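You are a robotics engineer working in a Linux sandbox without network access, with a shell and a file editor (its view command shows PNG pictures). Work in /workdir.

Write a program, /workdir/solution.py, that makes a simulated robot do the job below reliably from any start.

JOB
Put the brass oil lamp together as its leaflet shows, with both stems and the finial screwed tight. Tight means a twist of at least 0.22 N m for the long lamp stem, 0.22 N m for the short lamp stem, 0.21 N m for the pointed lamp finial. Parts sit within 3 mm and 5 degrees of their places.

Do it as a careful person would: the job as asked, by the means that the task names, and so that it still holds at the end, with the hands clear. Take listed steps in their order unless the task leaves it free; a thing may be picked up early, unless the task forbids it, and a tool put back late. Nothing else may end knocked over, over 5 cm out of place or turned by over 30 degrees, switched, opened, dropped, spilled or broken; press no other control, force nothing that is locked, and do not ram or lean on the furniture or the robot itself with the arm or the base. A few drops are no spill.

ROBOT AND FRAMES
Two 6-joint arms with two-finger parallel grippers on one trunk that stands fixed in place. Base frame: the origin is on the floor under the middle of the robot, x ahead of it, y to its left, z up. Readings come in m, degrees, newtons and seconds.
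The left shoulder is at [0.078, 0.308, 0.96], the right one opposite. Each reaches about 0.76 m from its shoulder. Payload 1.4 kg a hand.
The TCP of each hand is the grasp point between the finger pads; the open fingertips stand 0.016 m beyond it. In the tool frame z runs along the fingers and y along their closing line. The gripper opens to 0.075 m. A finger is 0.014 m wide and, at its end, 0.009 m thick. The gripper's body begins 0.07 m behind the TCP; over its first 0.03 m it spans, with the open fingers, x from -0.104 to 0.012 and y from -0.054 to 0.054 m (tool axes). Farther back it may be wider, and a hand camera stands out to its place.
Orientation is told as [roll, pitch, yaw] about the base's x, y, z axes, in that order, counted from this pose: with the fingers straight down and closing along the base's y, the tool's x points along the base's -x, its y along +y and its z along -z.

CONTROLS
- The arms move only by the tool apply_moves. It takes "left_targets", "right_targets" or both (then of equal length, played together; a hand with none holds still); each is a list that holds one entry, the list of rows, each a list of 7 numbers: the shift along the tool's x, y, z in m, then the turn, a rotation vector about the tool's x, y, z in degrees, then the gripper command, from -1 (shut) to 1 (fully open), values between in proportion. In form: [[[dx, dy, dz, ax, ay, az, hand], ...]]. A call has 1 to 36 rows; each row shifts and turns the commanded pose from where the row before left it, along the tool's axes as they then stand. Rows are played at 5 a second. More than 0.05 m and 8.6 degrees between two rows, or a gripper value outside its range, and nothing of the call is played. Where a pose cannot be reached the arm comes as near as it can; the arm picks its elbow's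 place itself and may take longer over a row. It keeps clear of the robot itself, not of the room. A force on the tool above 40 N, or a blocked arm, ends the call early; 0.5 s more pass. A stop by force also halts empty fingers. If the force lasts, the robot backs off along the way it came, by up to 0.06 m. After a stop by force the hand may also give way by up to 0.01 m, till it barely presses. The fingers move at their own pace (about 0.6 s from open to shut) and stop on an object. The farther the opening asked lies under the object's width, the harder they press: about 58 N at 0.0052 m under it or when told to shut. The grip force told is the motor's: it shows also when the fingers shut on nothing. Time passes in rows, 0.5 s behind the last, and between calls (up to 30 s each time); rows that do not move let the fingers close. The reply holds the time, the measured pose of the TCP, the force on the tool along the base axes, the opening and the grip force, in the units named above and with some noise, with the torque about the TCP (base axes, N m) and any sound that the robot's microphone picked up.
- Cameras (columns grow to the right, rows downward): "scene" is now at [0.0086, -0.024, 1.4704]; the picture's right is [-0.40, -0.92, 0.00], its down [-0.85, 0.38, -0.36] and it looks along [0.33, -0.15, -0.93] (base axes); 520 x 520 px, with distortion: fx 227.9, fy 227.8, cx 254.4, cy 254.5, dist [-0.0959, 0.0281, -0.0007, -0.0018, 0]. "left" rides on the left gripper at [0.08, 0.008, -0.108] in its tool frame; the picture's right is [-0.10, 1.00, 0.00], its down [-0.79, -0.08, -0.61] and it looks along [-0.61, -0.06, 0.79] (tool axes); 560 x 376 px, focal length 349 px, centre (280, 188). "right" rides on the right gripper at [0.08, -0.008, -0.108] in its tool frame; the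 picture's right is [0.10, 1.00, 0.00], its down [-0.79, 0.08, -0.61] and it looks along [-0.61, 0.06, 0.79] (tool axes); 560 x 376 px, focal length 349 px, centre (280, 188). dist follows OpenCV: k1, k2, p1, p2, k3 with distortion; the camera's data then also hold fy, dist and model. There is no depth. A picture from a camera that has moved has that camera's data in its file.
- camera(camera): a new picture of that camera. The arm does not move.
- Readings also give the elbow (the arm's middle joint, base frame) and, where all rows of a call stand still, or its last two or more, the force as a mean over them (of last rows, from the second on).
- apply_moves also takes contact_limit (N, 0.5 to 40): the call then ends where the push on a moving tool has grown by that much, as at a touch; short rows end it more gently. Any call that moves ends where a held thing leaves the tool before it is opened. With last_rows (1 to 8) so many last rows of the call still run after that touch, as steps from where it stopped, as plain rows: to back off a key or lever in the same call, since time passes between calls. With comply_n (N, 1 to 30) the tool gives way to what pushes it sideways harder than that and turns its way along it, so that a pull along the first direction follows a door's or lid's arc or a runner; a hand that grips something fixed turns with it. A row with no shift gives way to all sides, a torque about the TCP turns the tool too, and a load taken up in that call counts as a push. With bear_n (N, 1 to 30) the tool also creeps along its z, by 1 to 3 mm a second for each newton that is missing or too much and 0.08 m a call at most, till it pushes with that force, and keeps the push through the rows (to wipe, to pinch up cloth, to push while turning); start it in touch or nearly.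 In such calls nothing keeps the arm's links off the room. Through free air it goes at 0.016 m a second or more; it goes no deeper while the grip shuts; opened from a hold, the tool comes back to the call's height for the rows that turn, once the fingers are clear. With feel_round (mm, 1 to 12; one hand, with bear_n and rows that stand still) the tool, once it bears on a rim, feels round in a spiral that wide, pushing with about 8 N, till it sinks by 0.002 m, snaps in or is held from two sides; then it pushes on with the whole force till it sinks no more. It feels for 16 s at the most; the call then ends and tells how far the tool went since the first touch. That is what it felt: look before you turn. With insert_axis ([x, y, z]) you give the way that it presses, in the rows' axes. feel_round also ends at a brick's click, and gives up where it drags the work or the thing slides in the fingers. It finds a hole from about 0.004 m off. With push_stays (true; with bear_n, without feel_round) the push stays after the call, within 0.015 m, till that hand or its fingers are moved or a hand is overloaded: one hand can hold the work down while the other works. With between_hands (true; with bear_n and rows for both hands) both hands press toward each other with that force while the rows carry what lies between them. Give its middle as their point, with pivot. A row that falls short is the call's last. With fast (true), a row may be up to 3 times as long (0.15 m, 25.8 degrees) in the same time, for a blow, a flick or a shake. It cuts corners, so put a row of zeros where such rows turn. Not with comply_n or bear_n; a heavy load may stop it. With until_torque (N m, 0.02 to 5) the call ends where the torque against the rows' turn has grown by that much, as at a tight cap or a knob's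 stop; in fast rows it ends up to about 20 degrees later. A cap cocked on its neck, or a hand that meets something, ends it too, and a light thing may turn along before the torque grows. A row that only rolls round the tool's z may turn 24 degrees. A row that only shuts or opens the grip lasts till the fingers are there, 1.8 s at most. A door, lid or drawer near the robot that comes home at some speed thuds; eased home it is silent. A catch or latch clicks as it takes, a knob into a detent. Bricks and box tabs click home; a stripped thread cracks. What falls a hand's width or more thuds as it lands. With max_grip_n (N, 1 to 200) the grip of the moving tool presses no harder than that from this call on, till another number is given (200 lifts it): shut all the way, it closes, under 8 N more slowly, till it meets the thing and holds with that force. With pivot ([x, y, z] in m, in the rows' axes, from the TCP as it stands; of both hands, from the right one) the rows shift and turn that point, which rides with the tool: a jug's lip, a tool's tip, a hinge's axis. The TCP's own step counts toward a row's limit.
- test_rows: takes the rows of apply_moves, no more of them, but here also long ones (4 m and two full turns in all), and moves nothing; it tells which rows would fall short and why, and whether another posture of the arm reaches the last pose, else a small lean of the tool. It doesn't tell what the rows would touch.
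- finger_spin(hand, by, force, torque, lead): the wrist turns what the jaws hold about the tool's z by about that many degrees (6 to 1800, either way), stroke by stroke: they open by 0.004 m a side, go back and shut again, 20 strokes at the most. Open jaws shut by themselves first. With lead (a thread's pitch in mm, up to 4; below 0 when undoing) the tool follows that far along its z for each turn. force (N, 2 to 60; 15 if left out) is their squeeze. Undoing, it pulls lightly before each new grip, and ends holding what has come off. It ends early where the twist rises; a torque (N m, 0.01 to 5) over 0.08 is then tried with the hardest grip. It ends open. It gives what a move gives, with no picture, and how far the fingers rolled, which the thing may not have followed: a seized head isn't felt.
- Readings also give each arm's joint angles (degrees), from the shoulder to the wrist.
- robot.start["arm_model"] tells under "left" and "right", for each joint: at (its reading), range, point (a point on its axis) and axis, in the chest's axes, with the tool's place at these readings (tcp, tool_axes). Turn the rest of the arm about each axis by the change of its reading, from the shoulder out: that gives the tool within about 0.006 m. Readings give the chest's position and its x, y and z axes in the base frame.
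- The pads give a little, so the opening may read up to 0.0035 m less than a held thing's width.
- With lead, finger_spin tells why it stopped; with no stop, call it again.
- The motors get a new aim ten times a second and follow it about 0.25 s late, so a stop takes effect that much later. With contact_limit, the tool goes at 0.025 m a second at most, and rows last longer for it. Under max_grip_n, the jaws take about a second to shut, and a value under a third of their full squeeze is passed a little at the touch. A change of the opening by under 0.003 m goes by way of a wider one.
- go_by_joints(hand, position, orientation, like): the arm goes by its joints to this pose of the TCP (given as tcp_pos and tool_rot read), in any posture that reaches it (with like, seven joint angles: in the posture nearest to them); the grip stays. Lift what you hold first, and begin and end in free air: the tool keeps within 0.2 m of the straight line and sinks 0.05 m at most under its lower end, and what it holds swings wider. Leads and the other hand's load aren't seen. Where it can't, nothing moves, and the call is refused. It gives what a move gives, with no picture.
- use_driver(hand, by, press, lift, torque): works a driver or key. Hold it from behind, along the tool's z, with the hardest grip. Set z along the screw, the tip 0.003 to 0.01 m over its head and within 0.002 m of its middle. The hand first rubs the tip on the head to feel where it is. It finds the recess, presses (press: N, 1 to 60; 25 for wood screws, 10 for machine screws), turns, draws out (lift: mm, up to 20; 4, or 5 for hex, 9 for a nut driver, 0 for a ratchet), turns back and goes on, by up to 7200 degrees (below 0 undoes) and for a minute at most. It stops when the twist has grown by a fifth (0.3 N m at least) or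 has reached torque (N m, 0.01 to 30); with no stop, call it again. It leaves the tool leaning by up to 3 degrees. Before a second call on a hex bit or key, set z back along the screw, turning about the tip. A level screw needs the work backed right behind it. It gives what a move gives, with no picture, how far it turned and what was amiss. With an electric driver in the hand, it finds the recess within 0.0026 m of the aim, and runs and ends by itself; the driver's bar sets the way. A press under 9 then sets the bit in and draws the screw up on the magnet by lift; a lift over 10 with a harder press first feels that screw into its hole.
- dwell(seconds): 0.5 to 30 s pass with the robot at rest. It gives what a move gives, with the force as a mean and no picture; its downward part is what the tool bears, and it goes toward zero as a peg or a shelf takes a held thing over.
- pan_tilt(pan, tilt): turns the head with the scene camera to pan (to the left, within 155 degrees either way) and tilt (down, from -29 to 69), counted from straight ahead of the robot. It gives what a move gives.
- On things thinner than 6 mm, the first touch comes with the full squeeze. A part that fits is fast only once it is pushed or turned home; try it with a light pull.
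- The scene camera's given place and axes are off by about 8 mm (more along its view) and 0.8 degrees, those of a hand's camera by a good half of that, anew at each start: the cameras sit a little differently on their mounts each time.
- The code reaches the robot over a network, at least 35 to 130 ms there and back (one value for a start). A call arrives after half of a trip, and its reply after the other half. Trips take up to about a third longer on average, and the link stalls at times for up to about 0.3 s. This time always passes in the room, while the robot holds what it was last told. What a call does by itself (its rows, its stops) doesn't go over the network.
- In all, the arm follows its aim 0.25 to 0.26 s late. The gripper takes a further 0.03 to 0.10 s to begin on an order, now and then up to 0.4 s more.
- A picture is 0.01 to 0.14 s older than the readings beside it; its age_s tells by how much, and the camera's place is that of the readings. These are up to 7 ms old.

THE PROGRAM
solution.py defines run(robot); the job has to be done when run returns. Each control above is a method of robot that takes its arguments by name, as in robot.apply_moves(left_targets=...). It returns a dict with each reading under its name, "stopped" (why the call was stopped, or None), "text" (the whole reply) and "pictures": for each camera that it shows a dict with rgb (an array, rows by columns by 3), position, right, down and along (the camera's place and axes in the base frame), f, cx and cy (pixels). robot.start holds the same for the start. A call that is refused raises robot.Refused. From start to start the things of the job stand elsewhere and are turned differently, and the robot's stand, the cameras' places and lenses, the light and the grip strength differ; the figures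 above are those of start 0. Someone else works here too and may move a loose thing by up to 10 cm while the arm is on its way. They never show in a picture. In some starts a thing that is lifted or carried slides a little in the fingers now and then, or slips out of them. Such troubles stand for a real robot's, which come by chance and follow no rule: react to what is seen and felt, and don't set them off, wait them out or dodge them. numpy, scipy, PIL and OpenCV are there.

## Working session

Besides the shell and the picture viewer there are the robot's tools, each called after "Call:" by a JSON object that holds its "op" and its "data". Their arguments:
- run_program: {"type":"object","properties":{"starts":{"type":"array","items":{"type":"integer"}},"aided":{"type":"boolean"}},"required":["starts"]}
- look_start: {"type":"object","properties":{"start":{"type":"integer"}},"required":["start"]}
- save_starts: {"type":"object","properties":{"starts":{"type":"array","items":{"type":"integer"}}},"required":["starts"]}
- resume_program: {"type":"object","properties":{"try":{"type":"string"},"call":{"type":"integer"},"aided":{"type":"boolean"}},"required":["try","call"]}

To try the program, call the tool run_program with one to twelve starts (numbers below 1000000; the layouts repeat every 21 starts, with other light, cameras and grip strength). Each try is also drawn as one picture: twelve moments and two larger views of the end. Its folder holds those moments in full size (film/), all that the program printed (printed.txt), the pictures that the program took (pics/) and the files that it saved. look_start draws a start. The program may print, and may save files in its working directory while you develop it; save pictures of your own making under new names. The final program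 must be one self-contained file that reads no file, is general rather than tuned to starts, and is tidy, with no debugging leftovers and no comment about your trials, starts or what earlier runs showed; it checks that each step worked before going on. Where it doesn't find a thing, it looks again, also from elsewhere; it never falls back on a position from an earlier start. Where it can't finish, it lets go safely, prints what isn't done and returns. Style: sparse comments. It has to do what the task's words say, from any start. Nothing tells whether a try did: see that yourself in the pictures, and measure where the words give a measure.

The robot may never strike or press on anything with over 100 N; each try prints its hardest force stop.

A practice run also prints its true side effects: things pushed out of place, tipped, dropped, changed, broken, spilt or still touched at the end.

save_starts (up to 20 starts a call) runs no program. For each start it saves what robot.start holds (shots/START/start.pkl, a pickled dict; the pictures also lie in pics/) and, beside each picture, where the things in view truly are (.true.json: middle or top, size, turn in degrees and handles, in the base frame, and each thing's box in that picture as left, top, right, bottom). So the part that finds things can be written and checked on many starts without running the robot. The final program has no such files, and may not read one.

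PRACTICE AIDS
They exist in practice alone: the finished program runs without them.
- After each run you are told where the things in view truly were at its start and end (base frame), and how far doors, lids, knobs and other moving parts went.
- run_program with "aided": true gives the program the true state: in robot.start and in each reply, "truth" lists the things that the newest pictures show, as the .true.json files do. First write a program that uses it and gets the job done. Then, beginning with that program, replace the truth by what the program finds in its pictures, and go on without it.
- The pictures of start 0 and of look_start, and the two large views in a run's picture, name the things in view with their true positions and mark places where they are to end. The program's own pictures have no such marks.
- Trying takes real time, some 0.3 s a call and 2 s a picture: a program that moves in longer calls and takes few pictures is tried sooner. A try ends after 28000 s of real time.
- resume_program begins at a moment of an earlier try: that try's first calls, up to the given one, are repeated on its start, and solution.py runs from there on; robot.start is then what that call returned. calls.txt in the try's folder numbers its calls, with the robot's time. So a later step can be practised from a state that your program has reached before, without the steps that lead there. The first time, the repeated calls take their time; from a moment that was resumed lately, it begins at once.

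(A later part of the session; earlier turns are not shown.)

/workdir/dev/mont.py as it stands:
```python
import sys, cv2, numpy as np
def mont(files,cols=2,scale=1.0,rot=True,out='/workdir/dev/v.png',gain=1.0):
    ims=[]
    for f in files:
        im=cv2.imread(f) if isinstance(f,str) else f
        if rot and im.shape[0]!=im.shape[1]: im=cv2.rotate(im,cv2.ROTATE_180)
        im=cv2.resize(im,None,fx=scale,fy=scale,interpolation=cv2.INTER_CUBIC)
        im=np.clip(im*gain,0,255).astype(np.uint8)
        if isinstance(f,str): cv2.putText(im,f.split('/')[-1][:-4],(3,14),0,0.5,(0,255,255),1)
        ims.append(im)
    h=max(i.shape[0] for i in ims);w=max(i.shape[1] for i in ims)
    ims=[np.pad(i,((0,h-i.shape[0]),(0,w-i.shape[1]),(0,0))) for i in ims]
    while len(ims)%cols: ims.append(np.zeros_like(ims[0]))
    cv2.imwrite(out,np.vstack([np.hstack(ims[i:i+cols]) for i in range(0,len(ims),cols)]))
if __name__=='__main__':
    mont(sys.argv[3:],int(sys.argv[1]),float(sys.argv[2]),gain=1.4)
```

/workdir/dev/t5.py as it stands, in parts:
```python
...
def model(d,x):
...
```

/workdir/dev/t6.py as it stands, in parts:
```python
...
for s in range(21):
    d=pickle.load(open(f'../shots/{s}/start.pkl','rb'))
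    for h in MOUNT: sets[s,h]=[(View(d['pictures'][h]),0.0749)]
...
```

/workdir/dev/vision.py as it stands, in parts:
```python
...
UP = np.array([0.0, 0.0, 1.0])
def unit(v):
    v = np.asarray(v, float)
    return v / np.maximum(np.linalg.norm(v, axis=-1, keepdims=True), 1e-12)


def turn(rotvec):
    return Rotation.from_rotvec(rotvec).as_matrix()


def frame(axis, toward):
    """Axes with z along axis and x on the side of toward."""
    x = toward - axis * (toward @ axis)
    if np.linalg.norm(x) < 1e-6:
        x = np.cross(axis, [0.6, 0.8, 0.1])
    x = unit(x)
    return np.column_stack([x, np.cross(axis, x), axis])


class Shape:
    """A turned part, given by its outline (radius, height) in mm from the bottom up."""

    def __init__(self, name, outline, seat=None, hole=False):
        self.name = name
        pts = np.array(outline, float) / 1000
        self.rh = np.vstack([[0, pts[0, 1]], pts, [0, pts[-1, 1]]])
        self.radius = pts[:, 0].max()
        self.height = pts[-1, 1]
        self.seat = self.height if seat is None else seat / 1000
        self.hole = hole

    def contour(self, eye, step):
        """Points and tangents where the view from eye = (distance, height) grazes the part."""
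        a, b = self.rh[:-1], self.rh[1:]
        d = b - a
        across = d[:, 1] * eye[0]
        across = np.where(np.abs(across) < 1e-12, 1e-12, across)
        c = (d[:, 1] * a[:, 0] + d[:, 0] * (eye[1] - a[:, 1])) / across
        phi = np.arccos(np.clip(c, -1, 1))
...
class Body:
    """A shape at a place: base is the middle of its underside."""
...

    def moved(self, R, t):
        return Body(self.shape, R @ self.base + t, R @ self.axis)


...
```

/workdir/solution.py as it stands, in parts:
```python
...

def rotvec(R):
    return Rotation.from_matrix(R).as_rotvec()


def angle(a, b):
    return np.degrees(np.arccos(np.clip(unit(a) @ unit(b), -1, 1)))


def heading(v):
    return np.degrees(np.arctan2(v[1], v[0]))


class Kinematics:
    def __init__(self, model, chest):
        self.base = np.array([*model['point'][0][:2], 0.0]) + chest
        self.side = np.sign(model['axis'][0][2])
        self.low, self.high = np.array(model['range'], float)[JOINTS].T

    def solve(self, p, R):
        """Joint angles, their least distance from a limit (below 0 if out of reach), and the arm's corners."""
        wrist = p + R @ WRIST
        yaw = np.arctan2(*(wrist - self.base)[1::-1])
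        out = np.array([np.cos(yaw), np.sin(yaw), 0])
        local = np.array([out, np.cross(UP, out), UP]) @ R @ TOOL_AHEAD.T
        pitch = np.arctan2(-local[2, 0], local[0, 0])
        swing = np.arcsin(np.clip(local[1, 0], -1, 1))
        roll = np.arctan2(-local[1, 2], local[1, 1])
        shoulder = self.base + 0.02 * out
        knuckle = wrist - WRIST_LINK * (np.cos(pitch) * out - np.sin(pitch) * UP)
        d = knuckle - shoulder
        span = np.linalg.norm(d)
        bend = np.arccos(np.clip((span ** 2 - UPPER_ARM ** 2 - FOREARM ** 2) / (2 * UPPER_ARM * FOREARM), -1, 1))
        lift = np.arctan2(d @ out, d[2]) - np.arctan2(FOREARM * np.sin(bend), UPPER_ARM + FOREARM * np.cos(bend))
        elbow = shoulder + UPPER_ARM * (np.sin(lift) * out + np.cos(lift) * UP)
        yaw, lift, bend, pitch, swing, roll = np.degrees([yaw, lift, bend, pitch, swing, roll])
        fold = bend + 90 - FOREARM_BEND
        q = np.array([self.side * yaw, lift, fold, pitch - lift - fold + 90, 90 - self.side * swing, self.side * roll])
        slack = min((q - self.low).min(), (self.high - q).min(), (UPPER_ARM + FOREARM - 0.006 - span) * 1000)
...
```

View /workdir/dev/v.png

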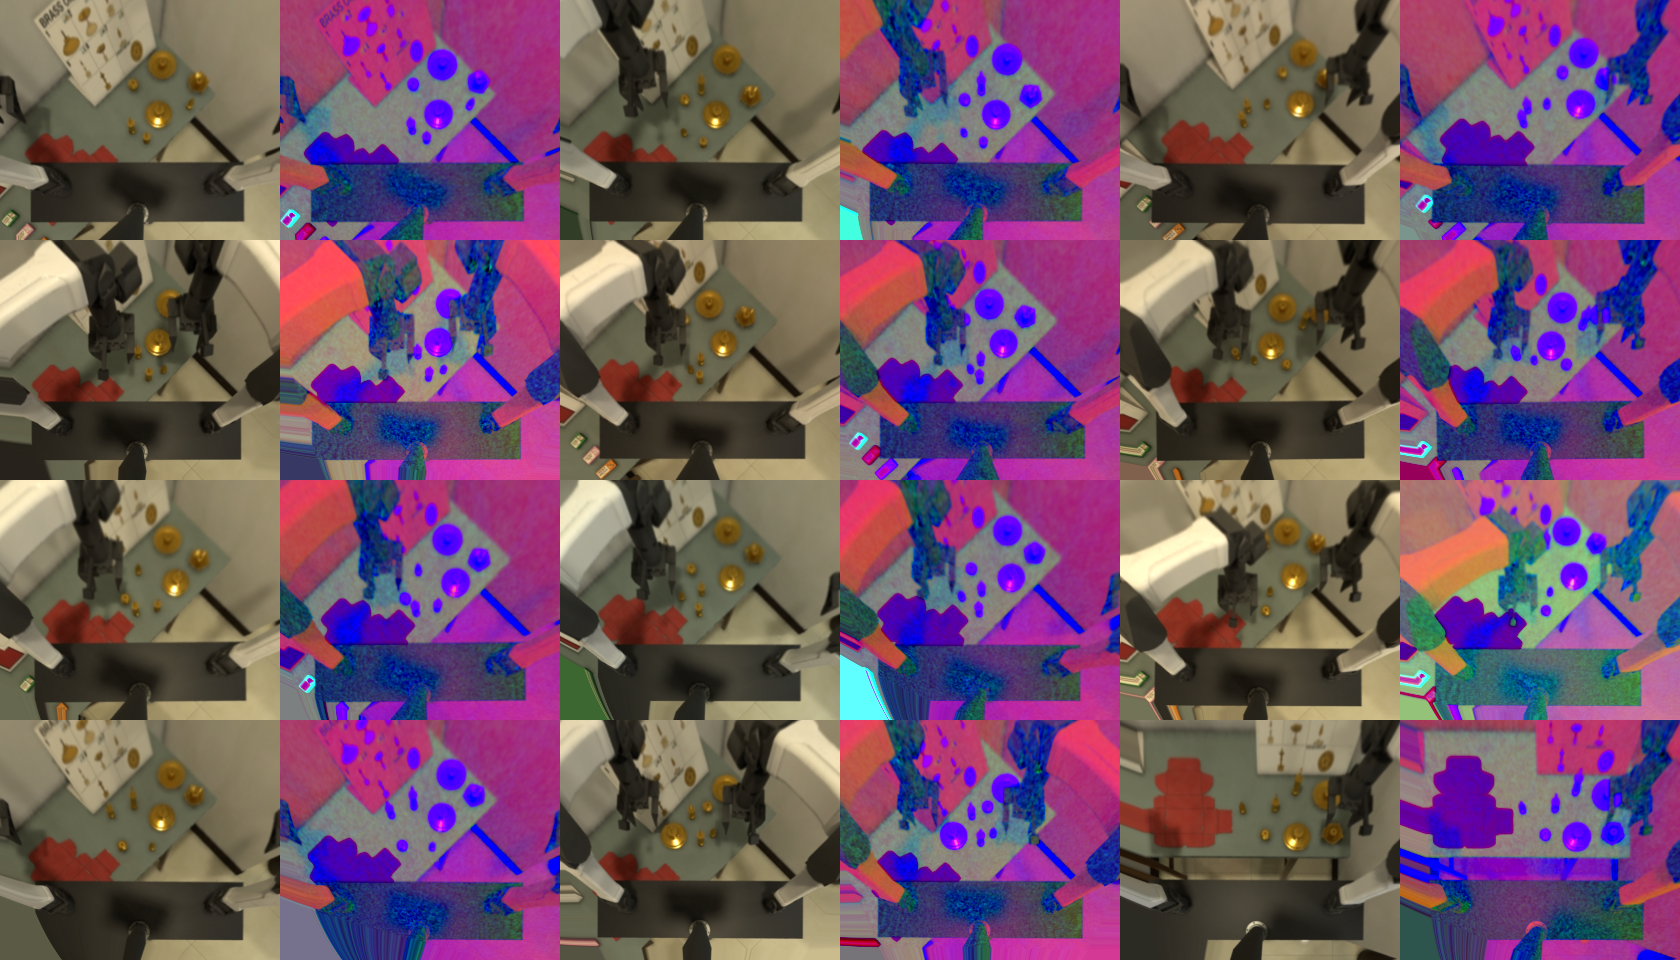

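```bash
cd /workdir/dev; mkdir -p old; cp vision.py motion.py shapes.py t*.py x_*.py old/; python3 - <<'E'
t=open('vision.py').read()
t=t.replace('''class Shape:
    """A turned part, given by its outline (radius, height) in mm from the bottom up."""

    def __init__(self, name, outline, seat=None, hole=False):
        self.name = name
        pts = np.array(outline, float) / 1000
        self.rh = np.vstack([[0, pts[0, 1]], pts, [0, pts[-1, 1]]])
        self.radius = pts[:, 0].max()
        self.height = pts[-1, 1]
        self.seat = self.height if seat is None else seat / 1000
        self.hole = hole
''','''def rotvec(R):
    return Rotation.from_matrix(R).as_rotvec()


def angle(a, b):
    return np.degrees(np.arccos(np.clip(unit(a) @ unit(b), -1, 1)))


def heading(v):
    return np.degrees(np.arctan2(v[1], v[0]))


def toward(degrees):
    a = np.radians(degrees)
    return np.stack([np.cos(a), np.sin(a), 0 * a], axis=-1)


class Shape:
    """A turned part, given by its outline (radius, height) in mm from the bottom up."""

    MARGIN = 90

    def __init__(self, name, outline, seat, grip, width, tight=0.0, spouts=0):
        self.name, self.tight, self.spouts = name, tight, spouts / 1000
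        self.seat, self.grip, self.width = seat / 1000, grip / 1000, width / 1000
        pts = np.array(outline, float) / 1000
        self.rh = np.vstack([[0, pts[0, 1]], pts, [0, pts[-1, 1]]])
        self.radius = max(pts[:, 0].max(), self.spouts)
        self.height = pts[-1, 1]
        self.middle = self.seat / 2
        solid = self.rh * 1000
        if spouts:
            solid[solid[:, 0] == solid[:, 0].max(), 0] = spouts
        free = np.ones((int(self.height * 1000) + 2 * self.MARGIN, int(self.radius * 1000) + self.MARGIN), np.uint8)
        cv2.fillPoly(free, [np.round(solid + [0, self.MARGIN]).astype(np.int32)], 0)
        self.gaps = cv2.distanceTransform(free, cv2.DIST_L2, 5) / 1000
''')
t=t.replace('''    def moved(self, R, t):
        return Body(self.shape, R @ self.base + t, R @ self.axis)
''','''    def gap(self, points):
        """Distances of points from the part, capped at the shape's margin."""
        d = points - self.base
        h = d @ self.axis
        r = np.sqrt(np.maximum(np.sum(d * d, axis=-1) - h * h, 0))
        rows, columns = self.shape.gaps.shape
        return self.shape.gaps[np.clip((h * 1000 + Shape.MARGIN + 0.5).astype(int), 0, rows - 1),
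                               np.minimum((r * 1000 + 0.5).astype(int), columns - 1)]
''')
t=t.replace('def frame(axis, toward):','def frame(axis, side):').replace('on the side of toward','toward side').replace('x = toward - axis * (toward @ axis)','x = side - axis * (side @ axis)')
open('vision.py','w').write(t)
E
cat > shapes.py <<'E'
from vision import *

FOOT = Shape('lamp foot', [(65.7, 0), (65.7, 6.9), (63.3, 9.5), (57, 10), (56.5, 15), (53.8, 17.4), (39.2, 23.3),
                           (26.6, 29.5), (20.9, 35.9), (17, 41), (21.5, 41.4), (21.5, 45.5), (3.9, 45.5), (3.9, 84),
                           (2.4, 86)], seat=46, grip=46, width=43)
DRIP = Shape('drip dish', [(45.8, 0), (56.8, 3.8), (68, 9.7), (68, 11.9), (66, 11.9), (46, 3), (15.3, 3), (15.3, 26.8),
                           (13.7, 28)], seat=28, grip=23, width=30)
LONG = Shape('long stem', [(17.2, 0), (17.2, 12.5), (11.8, 16.3), (13.5, 34), (15.2, 38.7), (13.4, 43.3), (12, 64.2),
                           (17, 70.3), (17, 77.8), (3.9, 77.8), (3.9, 118.3), (2.6, 120)],
             seat=78, grip=73, width=34, tight=0.22)
BEAD = Shape('bead', [(17, 0), (23.5, 5.4), (25.3, 9), (25.3, 19.8), (22.5, 23.6), (15.4, 30)],
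             seat=30, grip=19, width=50)
SHORT = Shape('short stem', [(17.3, 0), (17.3, 12.4), (11.8, 16.3), (13.5, 21.7), (15.3, 25.8), (13.5, 30),
                             (12.1, 38.2), (16.9, 44), (16.9, 51.7), (3.9, 51.7), (3.9, 92.1), (2.4, 94)],
              seat=52, grip=47, width=34, tight=0.22)
OIL = Shape('oil dish', [(31.4, 0), (38.3, 6.7), (45.3, 14.2), (45.3, 17.1), (42.5, 17.1), (29, 3), (15.2, 3),
                         (15.2, 28.6), (14.4, 30)], seat=30, grip=26, width=30, spouts=55.5)
FINIAL = Shape('finial', [(16.2, 0), (16.2, 11.9), (8.1, 18.5), (12.9, 26), (14.7, 30.6), (13.6, 34.8), (5.3, 50.7),
                          (1, 64)], seat=64, grip=17, width=31, tight=0.21)
LEAFLET_ORDER = [FOOT, DRIP, LONG, BEAD, SHORT, OIL, FINIAL]
E
cat > motion.py <<'E'
from shapes import *

TOOL_DOWN = np.diag([-1.0, 1.0, -1.0])
TOOL_AHEAD = np.array([[0.0, 0, 1], [0, 1, 0], [-1, 0, 0]])
WRIST = np.array([-0.044, 0.0, -0.1663])
UPPER_ARM, FOREARM, WRIST_LINK, SHOULDER_OUT, FOREARM_BEND = 0.264, 0.2522, 0.074, 0.02, 76.24
FULL_OPENING = 0.075


def attitude(yaw, lean, roll=0.0):
    """Tool axes with the fingers leaning from straight down toward the heading yaw."""
    angles = np.stack(np.broadcast_arrays(-np.asarray(roll), -np.asarray(lean), yaw), axis=-1)
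    R = Rotation.from_euler('zyz', angles.reshape(-1, 3), degrees=True).as_matrix()
    return R.reshape(*angles.shape, 3) @ TOOL_DOWN


def between(start, end, step=0.025, turn_step=7.5):
    """Poses on the straight way from one pose to another, the first left out."""
    (p0, R0), (p1, R1) = start, end
    w = rotvec(R1 @ R0.T)
    n = int(max(np.linalg.norm(p1 - p0) / step, np.degrees(np.linalg.norm(w)) / turn_step)) + 1
    s = np.arange(1, n + 1)[:, None] / n
    return p0 + s * (p1 - p0), turn(s * w) @ R0


def dot(a, b):
    return np.sum(a * b, axis=-1)


class Chain:
    """An arm's geometry. Its joints are yaw, lift, bend, flex, swing and roll, in radians."""

    MASSES = np.triu(np.ones((6, 5)), -1) * [1.2, 1.0, 0.45, 0.4, 0.7]

    def __init__(self, model, chest):
        self.base = np.array([*model['point'][0][:2], 0.0]) + chest
        side = np.sign(model['axis'][0][2])
        limits = np.array(model['range'], float)[[0, 1, 3, 4, 5, 6]].T
        limits = (limits - [0, 0, 90 - FOREARM_BEND, FOREARM_BEND - 90, 90, 0]) * [side, 1, 1, 1, -side, side]
        self.low, self.high = np.radians(np.sort(limits, axis=0))

    def inverse(self, p, R):
        """Joints for a pose, and by how much the arm is short of it."""
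        wrist = p + R @ WRIST - self.base
        yaw = np.arctan2(wrist[..., 1], wrist[..., 0])
        out = toward(np.degrees(yaw))
        side = np.cross(UP, out)
        along = R[..., 2]
        pitch = np.arctan2(-along[..., 2], dot(along, out))
        swing = np.arcsin(np.clip(dot(along, side), -1, 1))
        roll = np.arctan2(dot(R[..., 0], side), dot(R[..., 1], side))
        far = dot(wrist, out) - SHOULDER_OUT - WRIST_LINK * np.cos(pitch)
        high = wrist[..., 2] + WRIST_LINK * np.sin(pitch)
        span = np.hypot(far, high)
        bend = np.arccos(np.clip((span ** 2 - UPPER_ARM ** 2 - FOREARM ** 2) / (2 * UPPER_ARM * FOREARM), -1, 1))
        lift = np.arctan2(far, high) - np.arctan2(FOREARM * np.sin(bend), UPPER_ARM + FOREARM * np.cos(bend))
        joints = np.stack([yaw, lift, bend, pitch + np.pi / 2 - lift - bend, swing, roll], axis=-1)
        return joints, span - UPPER_ARM - FOREARM

    def forward(self, joints):
        """The tool's pose, and each joint's place and axis."""
        yaw, lift, bend, flex, swing, roll = np.moveaxis(joints, -1, 0)[..., None]
        out = toward(np.degrees(yaw[..., 0]))
        side = np.cross(UP, out)
        upper, fore, link = (np.sin(a) * out + np.cos(a) * UP for a in (lift, lift + bend, lift + bend + flex))
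        points = self.base + np.cumsum(np.stack(
            [0 * out, SHOULDER_OUT * out, UPPER_ARM * upper, FOREARM * fore, WRIST_LINK * link, 0 * out], -2), axis=-2)
        normal = np.cross(link, side)
        z = np.cos(swing) * link + np.sin(swing) * side
        y = np.cos(roll) * np.cross(normal, z) + np.sin(roll) * normal
        R = np.stack([np.cross(y, z), y, z], axis=-1)
        return points[..., 5, :] - R @ WRIST, R, points, np.stack([0 * out + UP, side, side, side, normal, z], -2)

    def loads(self, joints, payload):
        """The torque of gravity about each joint."""
        p, R, points, axes = self.forward(joints)
        centres = np.concatenate([(points[..., 1:5, :] + points[..., 2:, :]) / 2,
                                  (p + R @ [-0.03, 0, -0.09])[..., None, :]], axis=-2)
        masses = self.MASSES.copy()
        masses[5, 4] = masses[0, 4]
        levers = masses @ centres + payload * p[..., None, :] - (masses.sum(axis=1)[:, None] + payload) * points
        return dot(axes, np.cross(levers, -9.81 * UP))
E
python3 - <<'E'
import sys;sys.path.insert(0,'/workdir/dev')
from motion import *
import pickle
np.set_printoptions(precision=3,suppress=True,linewidth=170)
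print(Chain.MASSES)
for h in ('left','right'):
  for s in (0,5,9):
    st=pickle.load(open(f'/workdir/shots/{s}/start.pkl','rb'));c=Chain(st['arm_model'][h],np.array(st['chest position']))
    p=np.array(st[h+'_tcp_pos']);R=Rotation.from_euler('xyz',st[h+'_tool_rot'],degrees=True).as_matrix()@TOOL_DOWN
    j,sh=c.inverse(p,R);p2,R2,_,_=c.forward(j);print(np.degrees(j),st[h+'_joint angles'],np.abs(p2-p).max(),np.abs(R2-R).max(),c.loads(j,0))
  print(np.degrees([c.low,c.high]))
R=attitude(np.array([10,50.]),np.array([40,20.]),np.array([0,30.]));p=np.array([[0.4,-0.2,0.9],[0.4,-0.1,0.8]]);j,_=c.inverse(p,R);print(np.degrees(j),np.abs(c.forward(j)[1]-R).max(),c.forward(j)[0],R[0],R[1],attitude(10,40).shape)
E
```

```text
[[1.2  1.   0.45 0.4  0.7 ]
 [1.2  1.   0.45 0.4  0.7 ]
 [0.   1.   0.45 0.4  0.7 ]
 [0.   0.   0.45 0.4  0.7 ]
 [0.   0.   0.   0.4  0.7 ]
 [0.   0.   0.   0.   0.7 ]]
[24.715  5.52  91.307 83.008  0.364 24.416] [-24.7, 5.5, 0.0, 105.1, 69.2, 90.4, -24.4] 5.551115123125783e-17 2.220446049250313e-16 [ 0.     5.737  4.953 -0.083 -0.043 -0.001]
[25.534  4.957 83.759 91.341  0.58  25.335] [-25.6, 4.9, 0.0, 97.5, 77.6, 90.6, -25.3] 1.1102230246251565e-16 2.3418766925686896e-16 [ 0.     5.687  4.982 -0.088 -0.046 -0.001]
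[-43.445  15.743  71.552  92.483   0.347 -43.244] [43.4, 15.7, 0.0, 85.4, 78.7, 90.3, 43.2] 1.1102230246251565e-16 1.8648277366750676e-16 [ 0.     7.215  5.002 -0.064  0.063 -0.   ]
[[-173.    -88.    -11.76  -74.24  -88.   -118.  ]
 [ 148.    118.    161.24  101.76   88.    118.  ]]
[-41.889   3.391  85.268  91.158  -0.507 -41.59 ] [-41.9, 3.4, 0.0, 99.1, 77.3, 90.5, -41.5] 1.1102230246251565e-16 3.3306690738754696e-16 [ 0.     5.486  5.003 -0.067  0.068  0.001]
[ 8.592 17.541 76.158 86.131 -0.227  8.292] [8.6, 17.6, 0.0, 89.8, 72.5, 90.3, 8.3] 1.1102230246251565e-16 4.705437428587089e-16 [ 0.     7.429  4.971 -0.091 -0.012  0.   ]
[-41.37    3.418  84.126  92.278  -0.508 -41.172] [-41.3, 3.3, 0.0, 98.0, 78.4, 90.5, -41.2] 5.551115123125783e-17 1.713039432527097e-16 [ 0.     5.486  4.999 -0.068  0.068  0.001]
[[-148.    -88.    -11.76  -74.24  -88.   -118.  ]
 [ 173.    118.    161.24  101.76   88.    118.  ]]
[[ 18.046  -2.583 118.73   24.132  -5.162   6.18 ]
 [ 26.306  30.738  95.028  35.801   7.9     7.59 ]] 3.3306690738754696e-16 [[ 0.4 -0.2  0.9]
 [ 0.4 -0.1  0.8]] [[-0.754 -0.174  0.633]
 [-0.133  0.985  0.112]
 [-0.643  0.    -0.766]] [[-0.906 -0.361  0.22 ]
 [-0.302  0.917  0.262]
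 [-0.296  0.171 -0.94 ]] (3, 3)
```

```bash
cd /workdir/dev; python3 - <<'E'
t=open('motion.py').read()
t=t.replace('''        masses = self.MASSES.copy()
        masses[5, 4] = masses[0, 4]
        levers = masses @ centres + payload * p[..., None, :] - (masses.sum(axis=1)[:, None] + payload) * points
''','''        levers = (self.MASSES @ centres + payload * p[..., None, :]
                  - (self.MASSES.sum(axis=1)[:, None] + payload) * points)
''')
open('motion.py','w').write(t)
E
cp old/vision.py old/motion.py /tmp/ 2>/dev/null; cd old; cp ../calib2.pkl . ; sed -i 's#\.\./shots#../../shots#' t4.py; python3 t5.py 2>&1 | grep -A2 "(1, 1, 1, 1, 1)" | cut -c1-170 | grep -v '^--'; cat t6.py | head -30
```

```text
(0, 'right') (1, 1, 1, 1, 1) chi 0.53 [0.68 0.94 0.77 0.11 0.11 0.1 ] 
   off [ 0.05  0.7  -0.89  0.31 -0.75  2.35] cam [-2.44 -3.03 -3.41  0.   -0.01  0.11] base [ 0.57 -0.88 -2.87  0.02 -1.12] 
   tau [ 0.03  0.2   0.11  0.29 -0.06] dir [-0.05 -0.04 -0.02 -0.01 -0.1  -0.06] len [-0.73  0.29  0.41  0.36]
(0, 'left') (1, 1, 1, 1, 1) chi 0.76 [0.61 0.65 0.63 0.14 0.12 0.09] 
   off [-0.13  0.82 -0.89 -2.46 -1.04  0.38] cam [-4.92 -2.79  6.83 -0.01  0.24  0.05] base [-10.71   6.97  -1.84   0.24  -0.94] 
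   tau [0.02 0.06 0.2  0.02 0.02] dir [-0.08 -0.01  0.01 -0.   -0.01 -0.06] len [-0.27  0.71  1.18 -1.37]
(3, 'right') (1, 1, 1, 1, 1) chi 0.42 [0.47 0.47 0.6  0.04 0.1  0.05] 
   off [ 0.04  0.51 -0.07 -0.91  0.25 -3.35] cam [ 4.67 -0.07 -0.92  0.36  0.15 -0.1 ] base [ 0.21  1.25  0.48  0.14 -1.14] 
   tau [0.04 0.15 0.18 0.46 0.04] dir [-0.01 -0.04 -0.01 -0.   -0.05 -0.06] len [-0.16  0.29  1.25  0.07]
(3, 'left') (1, 1, 1, 1, 1) chi 0.68 [0.69 0.55 0.65 0.08 0.07 0.12] 
   off [ 1.27  0.68 -1.94 -2.05 -4.58 -2.61] cam [ 1.34  0.58 -5.14 -0.03 -0.28 -0.08] base [-10.58   6.97  -3.41   0.77  -0.71] 
   tau [ 0.01  0.29  0.04  0.17 -0.02] dir [-0.08  0.    0.02 -0.01 -0.06 -0.09] len [ 1.18 -1.84  0.32 -0.69]
(10, 'right') (1, 1, 1, 1, 1) chi 0.54 [0.38 0.6  0.7  0.07 0.06 0.13] 
   off [ 0.45  0.66  0.23  0.48 -2.14 -1.4 ] cam [ 1.26 -5.01 -8.35 -0.44  0.19  0.04] base [ 4.23  3.19  0.17  0.01 -1.11] 
   tau [0.03 0.07 0.26 0.29 0.01] dir [-0.1  -0.04 -0.02 -0.01 -0.07 -0.07] len [-0.35  0.52  1.49 -0.05]
(10, 'left') (1, 1, 1, 1, 1) chi 0.75 [0.87 0.64 0.48 0.11 0.07 0.07] 
   off [-0.18  1.01 -0.34  2.99  0.78  6.21] cam [-2.42 -1.26  5.46  0.56 -0.07  0.19] base [12.3  -3.69 -3.52  0.58 -1.03] 
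   tau [ 0.01  0.05  0.52  0.12 -0.03] dir [-0.07 -0.03  0.01  0.   -0.02 -0.07] len [-1.66 -0.16  0.63  1.01]
(20, 'right') (1, 1, 1, 1, 1) chi 0.44 [0.91 0.86 0.93 0.13 0.12 0.09] 
   off [ 0.34  0.21 -0.73 -0.38  0.14 -0.01] cam [13.53  1.27 -9.13  0.29  0.51 -0.03] base [ 0.52 -4.41 -1.95  0.   -0.61] 
   tau [ 0.03  0.17  0.28  0.53 -0.02] dir [-0.05 -0.01  0.01 -0.01 -0.06 -0.04] len [-0.8   0.09  0.78  0.57]
(20, 'left') (1, 1, 1, 1, 1) chi 0.52 [0.43 0.6  0.41 0.05 0.07 0.14] 
   off [ 0.16  0.66 -1.02 -2.29 -0.15 -2.71] cam [-5.26  1.75  2.46  0.4  -0.83 -0.11] base [-13.     1.2   -2.17   0.07  -1.24] 
   tau [ 0.04  0.17  0.16  0.31 -0.02] dir [-0.04 -0.01  0.01 -0.03 -0.03 -0.06] len [ 0.24 -0.09  1.49  0.81]
import pickle
from motion import *
from mont import mont
np.set_printoptions(precision=2,suppress=True,linewidth=190)
MOUNT={'left':(np.array([0.0798,0.0078,-0.1076]),turn([-0.49653,-0.54757,1.60154])),'right':(np.array([0.0798,-0.0078,-0.1076]),turn([-0.53359,-0.48393,1.41534]))}
known={(0,'right'):[-2.44,-3.03,-3.41],(0,'left'):[-4.92,-2.79,6.83],(3,'right'):[4.67,-0.07,-0.92],(3,'left'):[1.34,.58,-5.14],(10,'right'):[1.26,-5.01,-8.35],(10,'left'):[-2.42,-1.26,5.46],(20,'right'):[13.53,1.27,-9.13],(20,'left'):[-5.26,1.75,2.46]}
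sets={}
for s in range(21):
    d=pickle.load(open(f'../shots/{s}/start.pkl','rb'))
    for h in MOUNT: sets[s,h]=[(View(d['pictures'][h]),0.0749)]
for s in (0,3,10,20):
    log=pickle.load(open(f'../runs/006_start{s}/log.pkl','rb'))
    for i,o in ((-4,0.0375),(-3,0.01875),(-2,0.0)): sets[s,'right'].append((View(log[i]['pictures']['right']),o))
    sets[s,'left'].append((View(log[-1]['pictures']['left']),0.0749))
# manual points, start 3 right, opening 37.5 and 0
def ray(u,v):
    V=sets[3,'right'][1][0];V.eye,V.R=MOUNT['right'][0]+np.array(known[3,'right'])/1000,MOUNT['right'][1]
    return V.eye,V.rays([[559-u,375-v]])[0]
def pair(a,b):
    (e,r1),(e,r2)=ray(*a),ray(*b);return e,r1,r2
z=lambda x,y:(90+x/2.5,y/2.5)
for n,a,b in (('tip',z(355,529),z(584,549)),('ik',z(367,470),z(588,490)),('top',z(375,88),z(636,103))):
    e,r1,r2=pair(a,b);print(n,(e+r1*(0.01875-e[1])/r1[1])*1000,(e+r2*(-0.01875-e[1])/r2[1])*1000)
for n,a,b in (('tip',z(342,530),z(598,552)),('kink',z(288,430),z(655,457)),('base',z(62,157),z(885,210))):
    e,r1,r2=pair(a,b);print(n,(e+r1*(0.007-e[0])/r1[0])*1000,(e+r2*(0.007-e[0])/r2[0])*1000)
```

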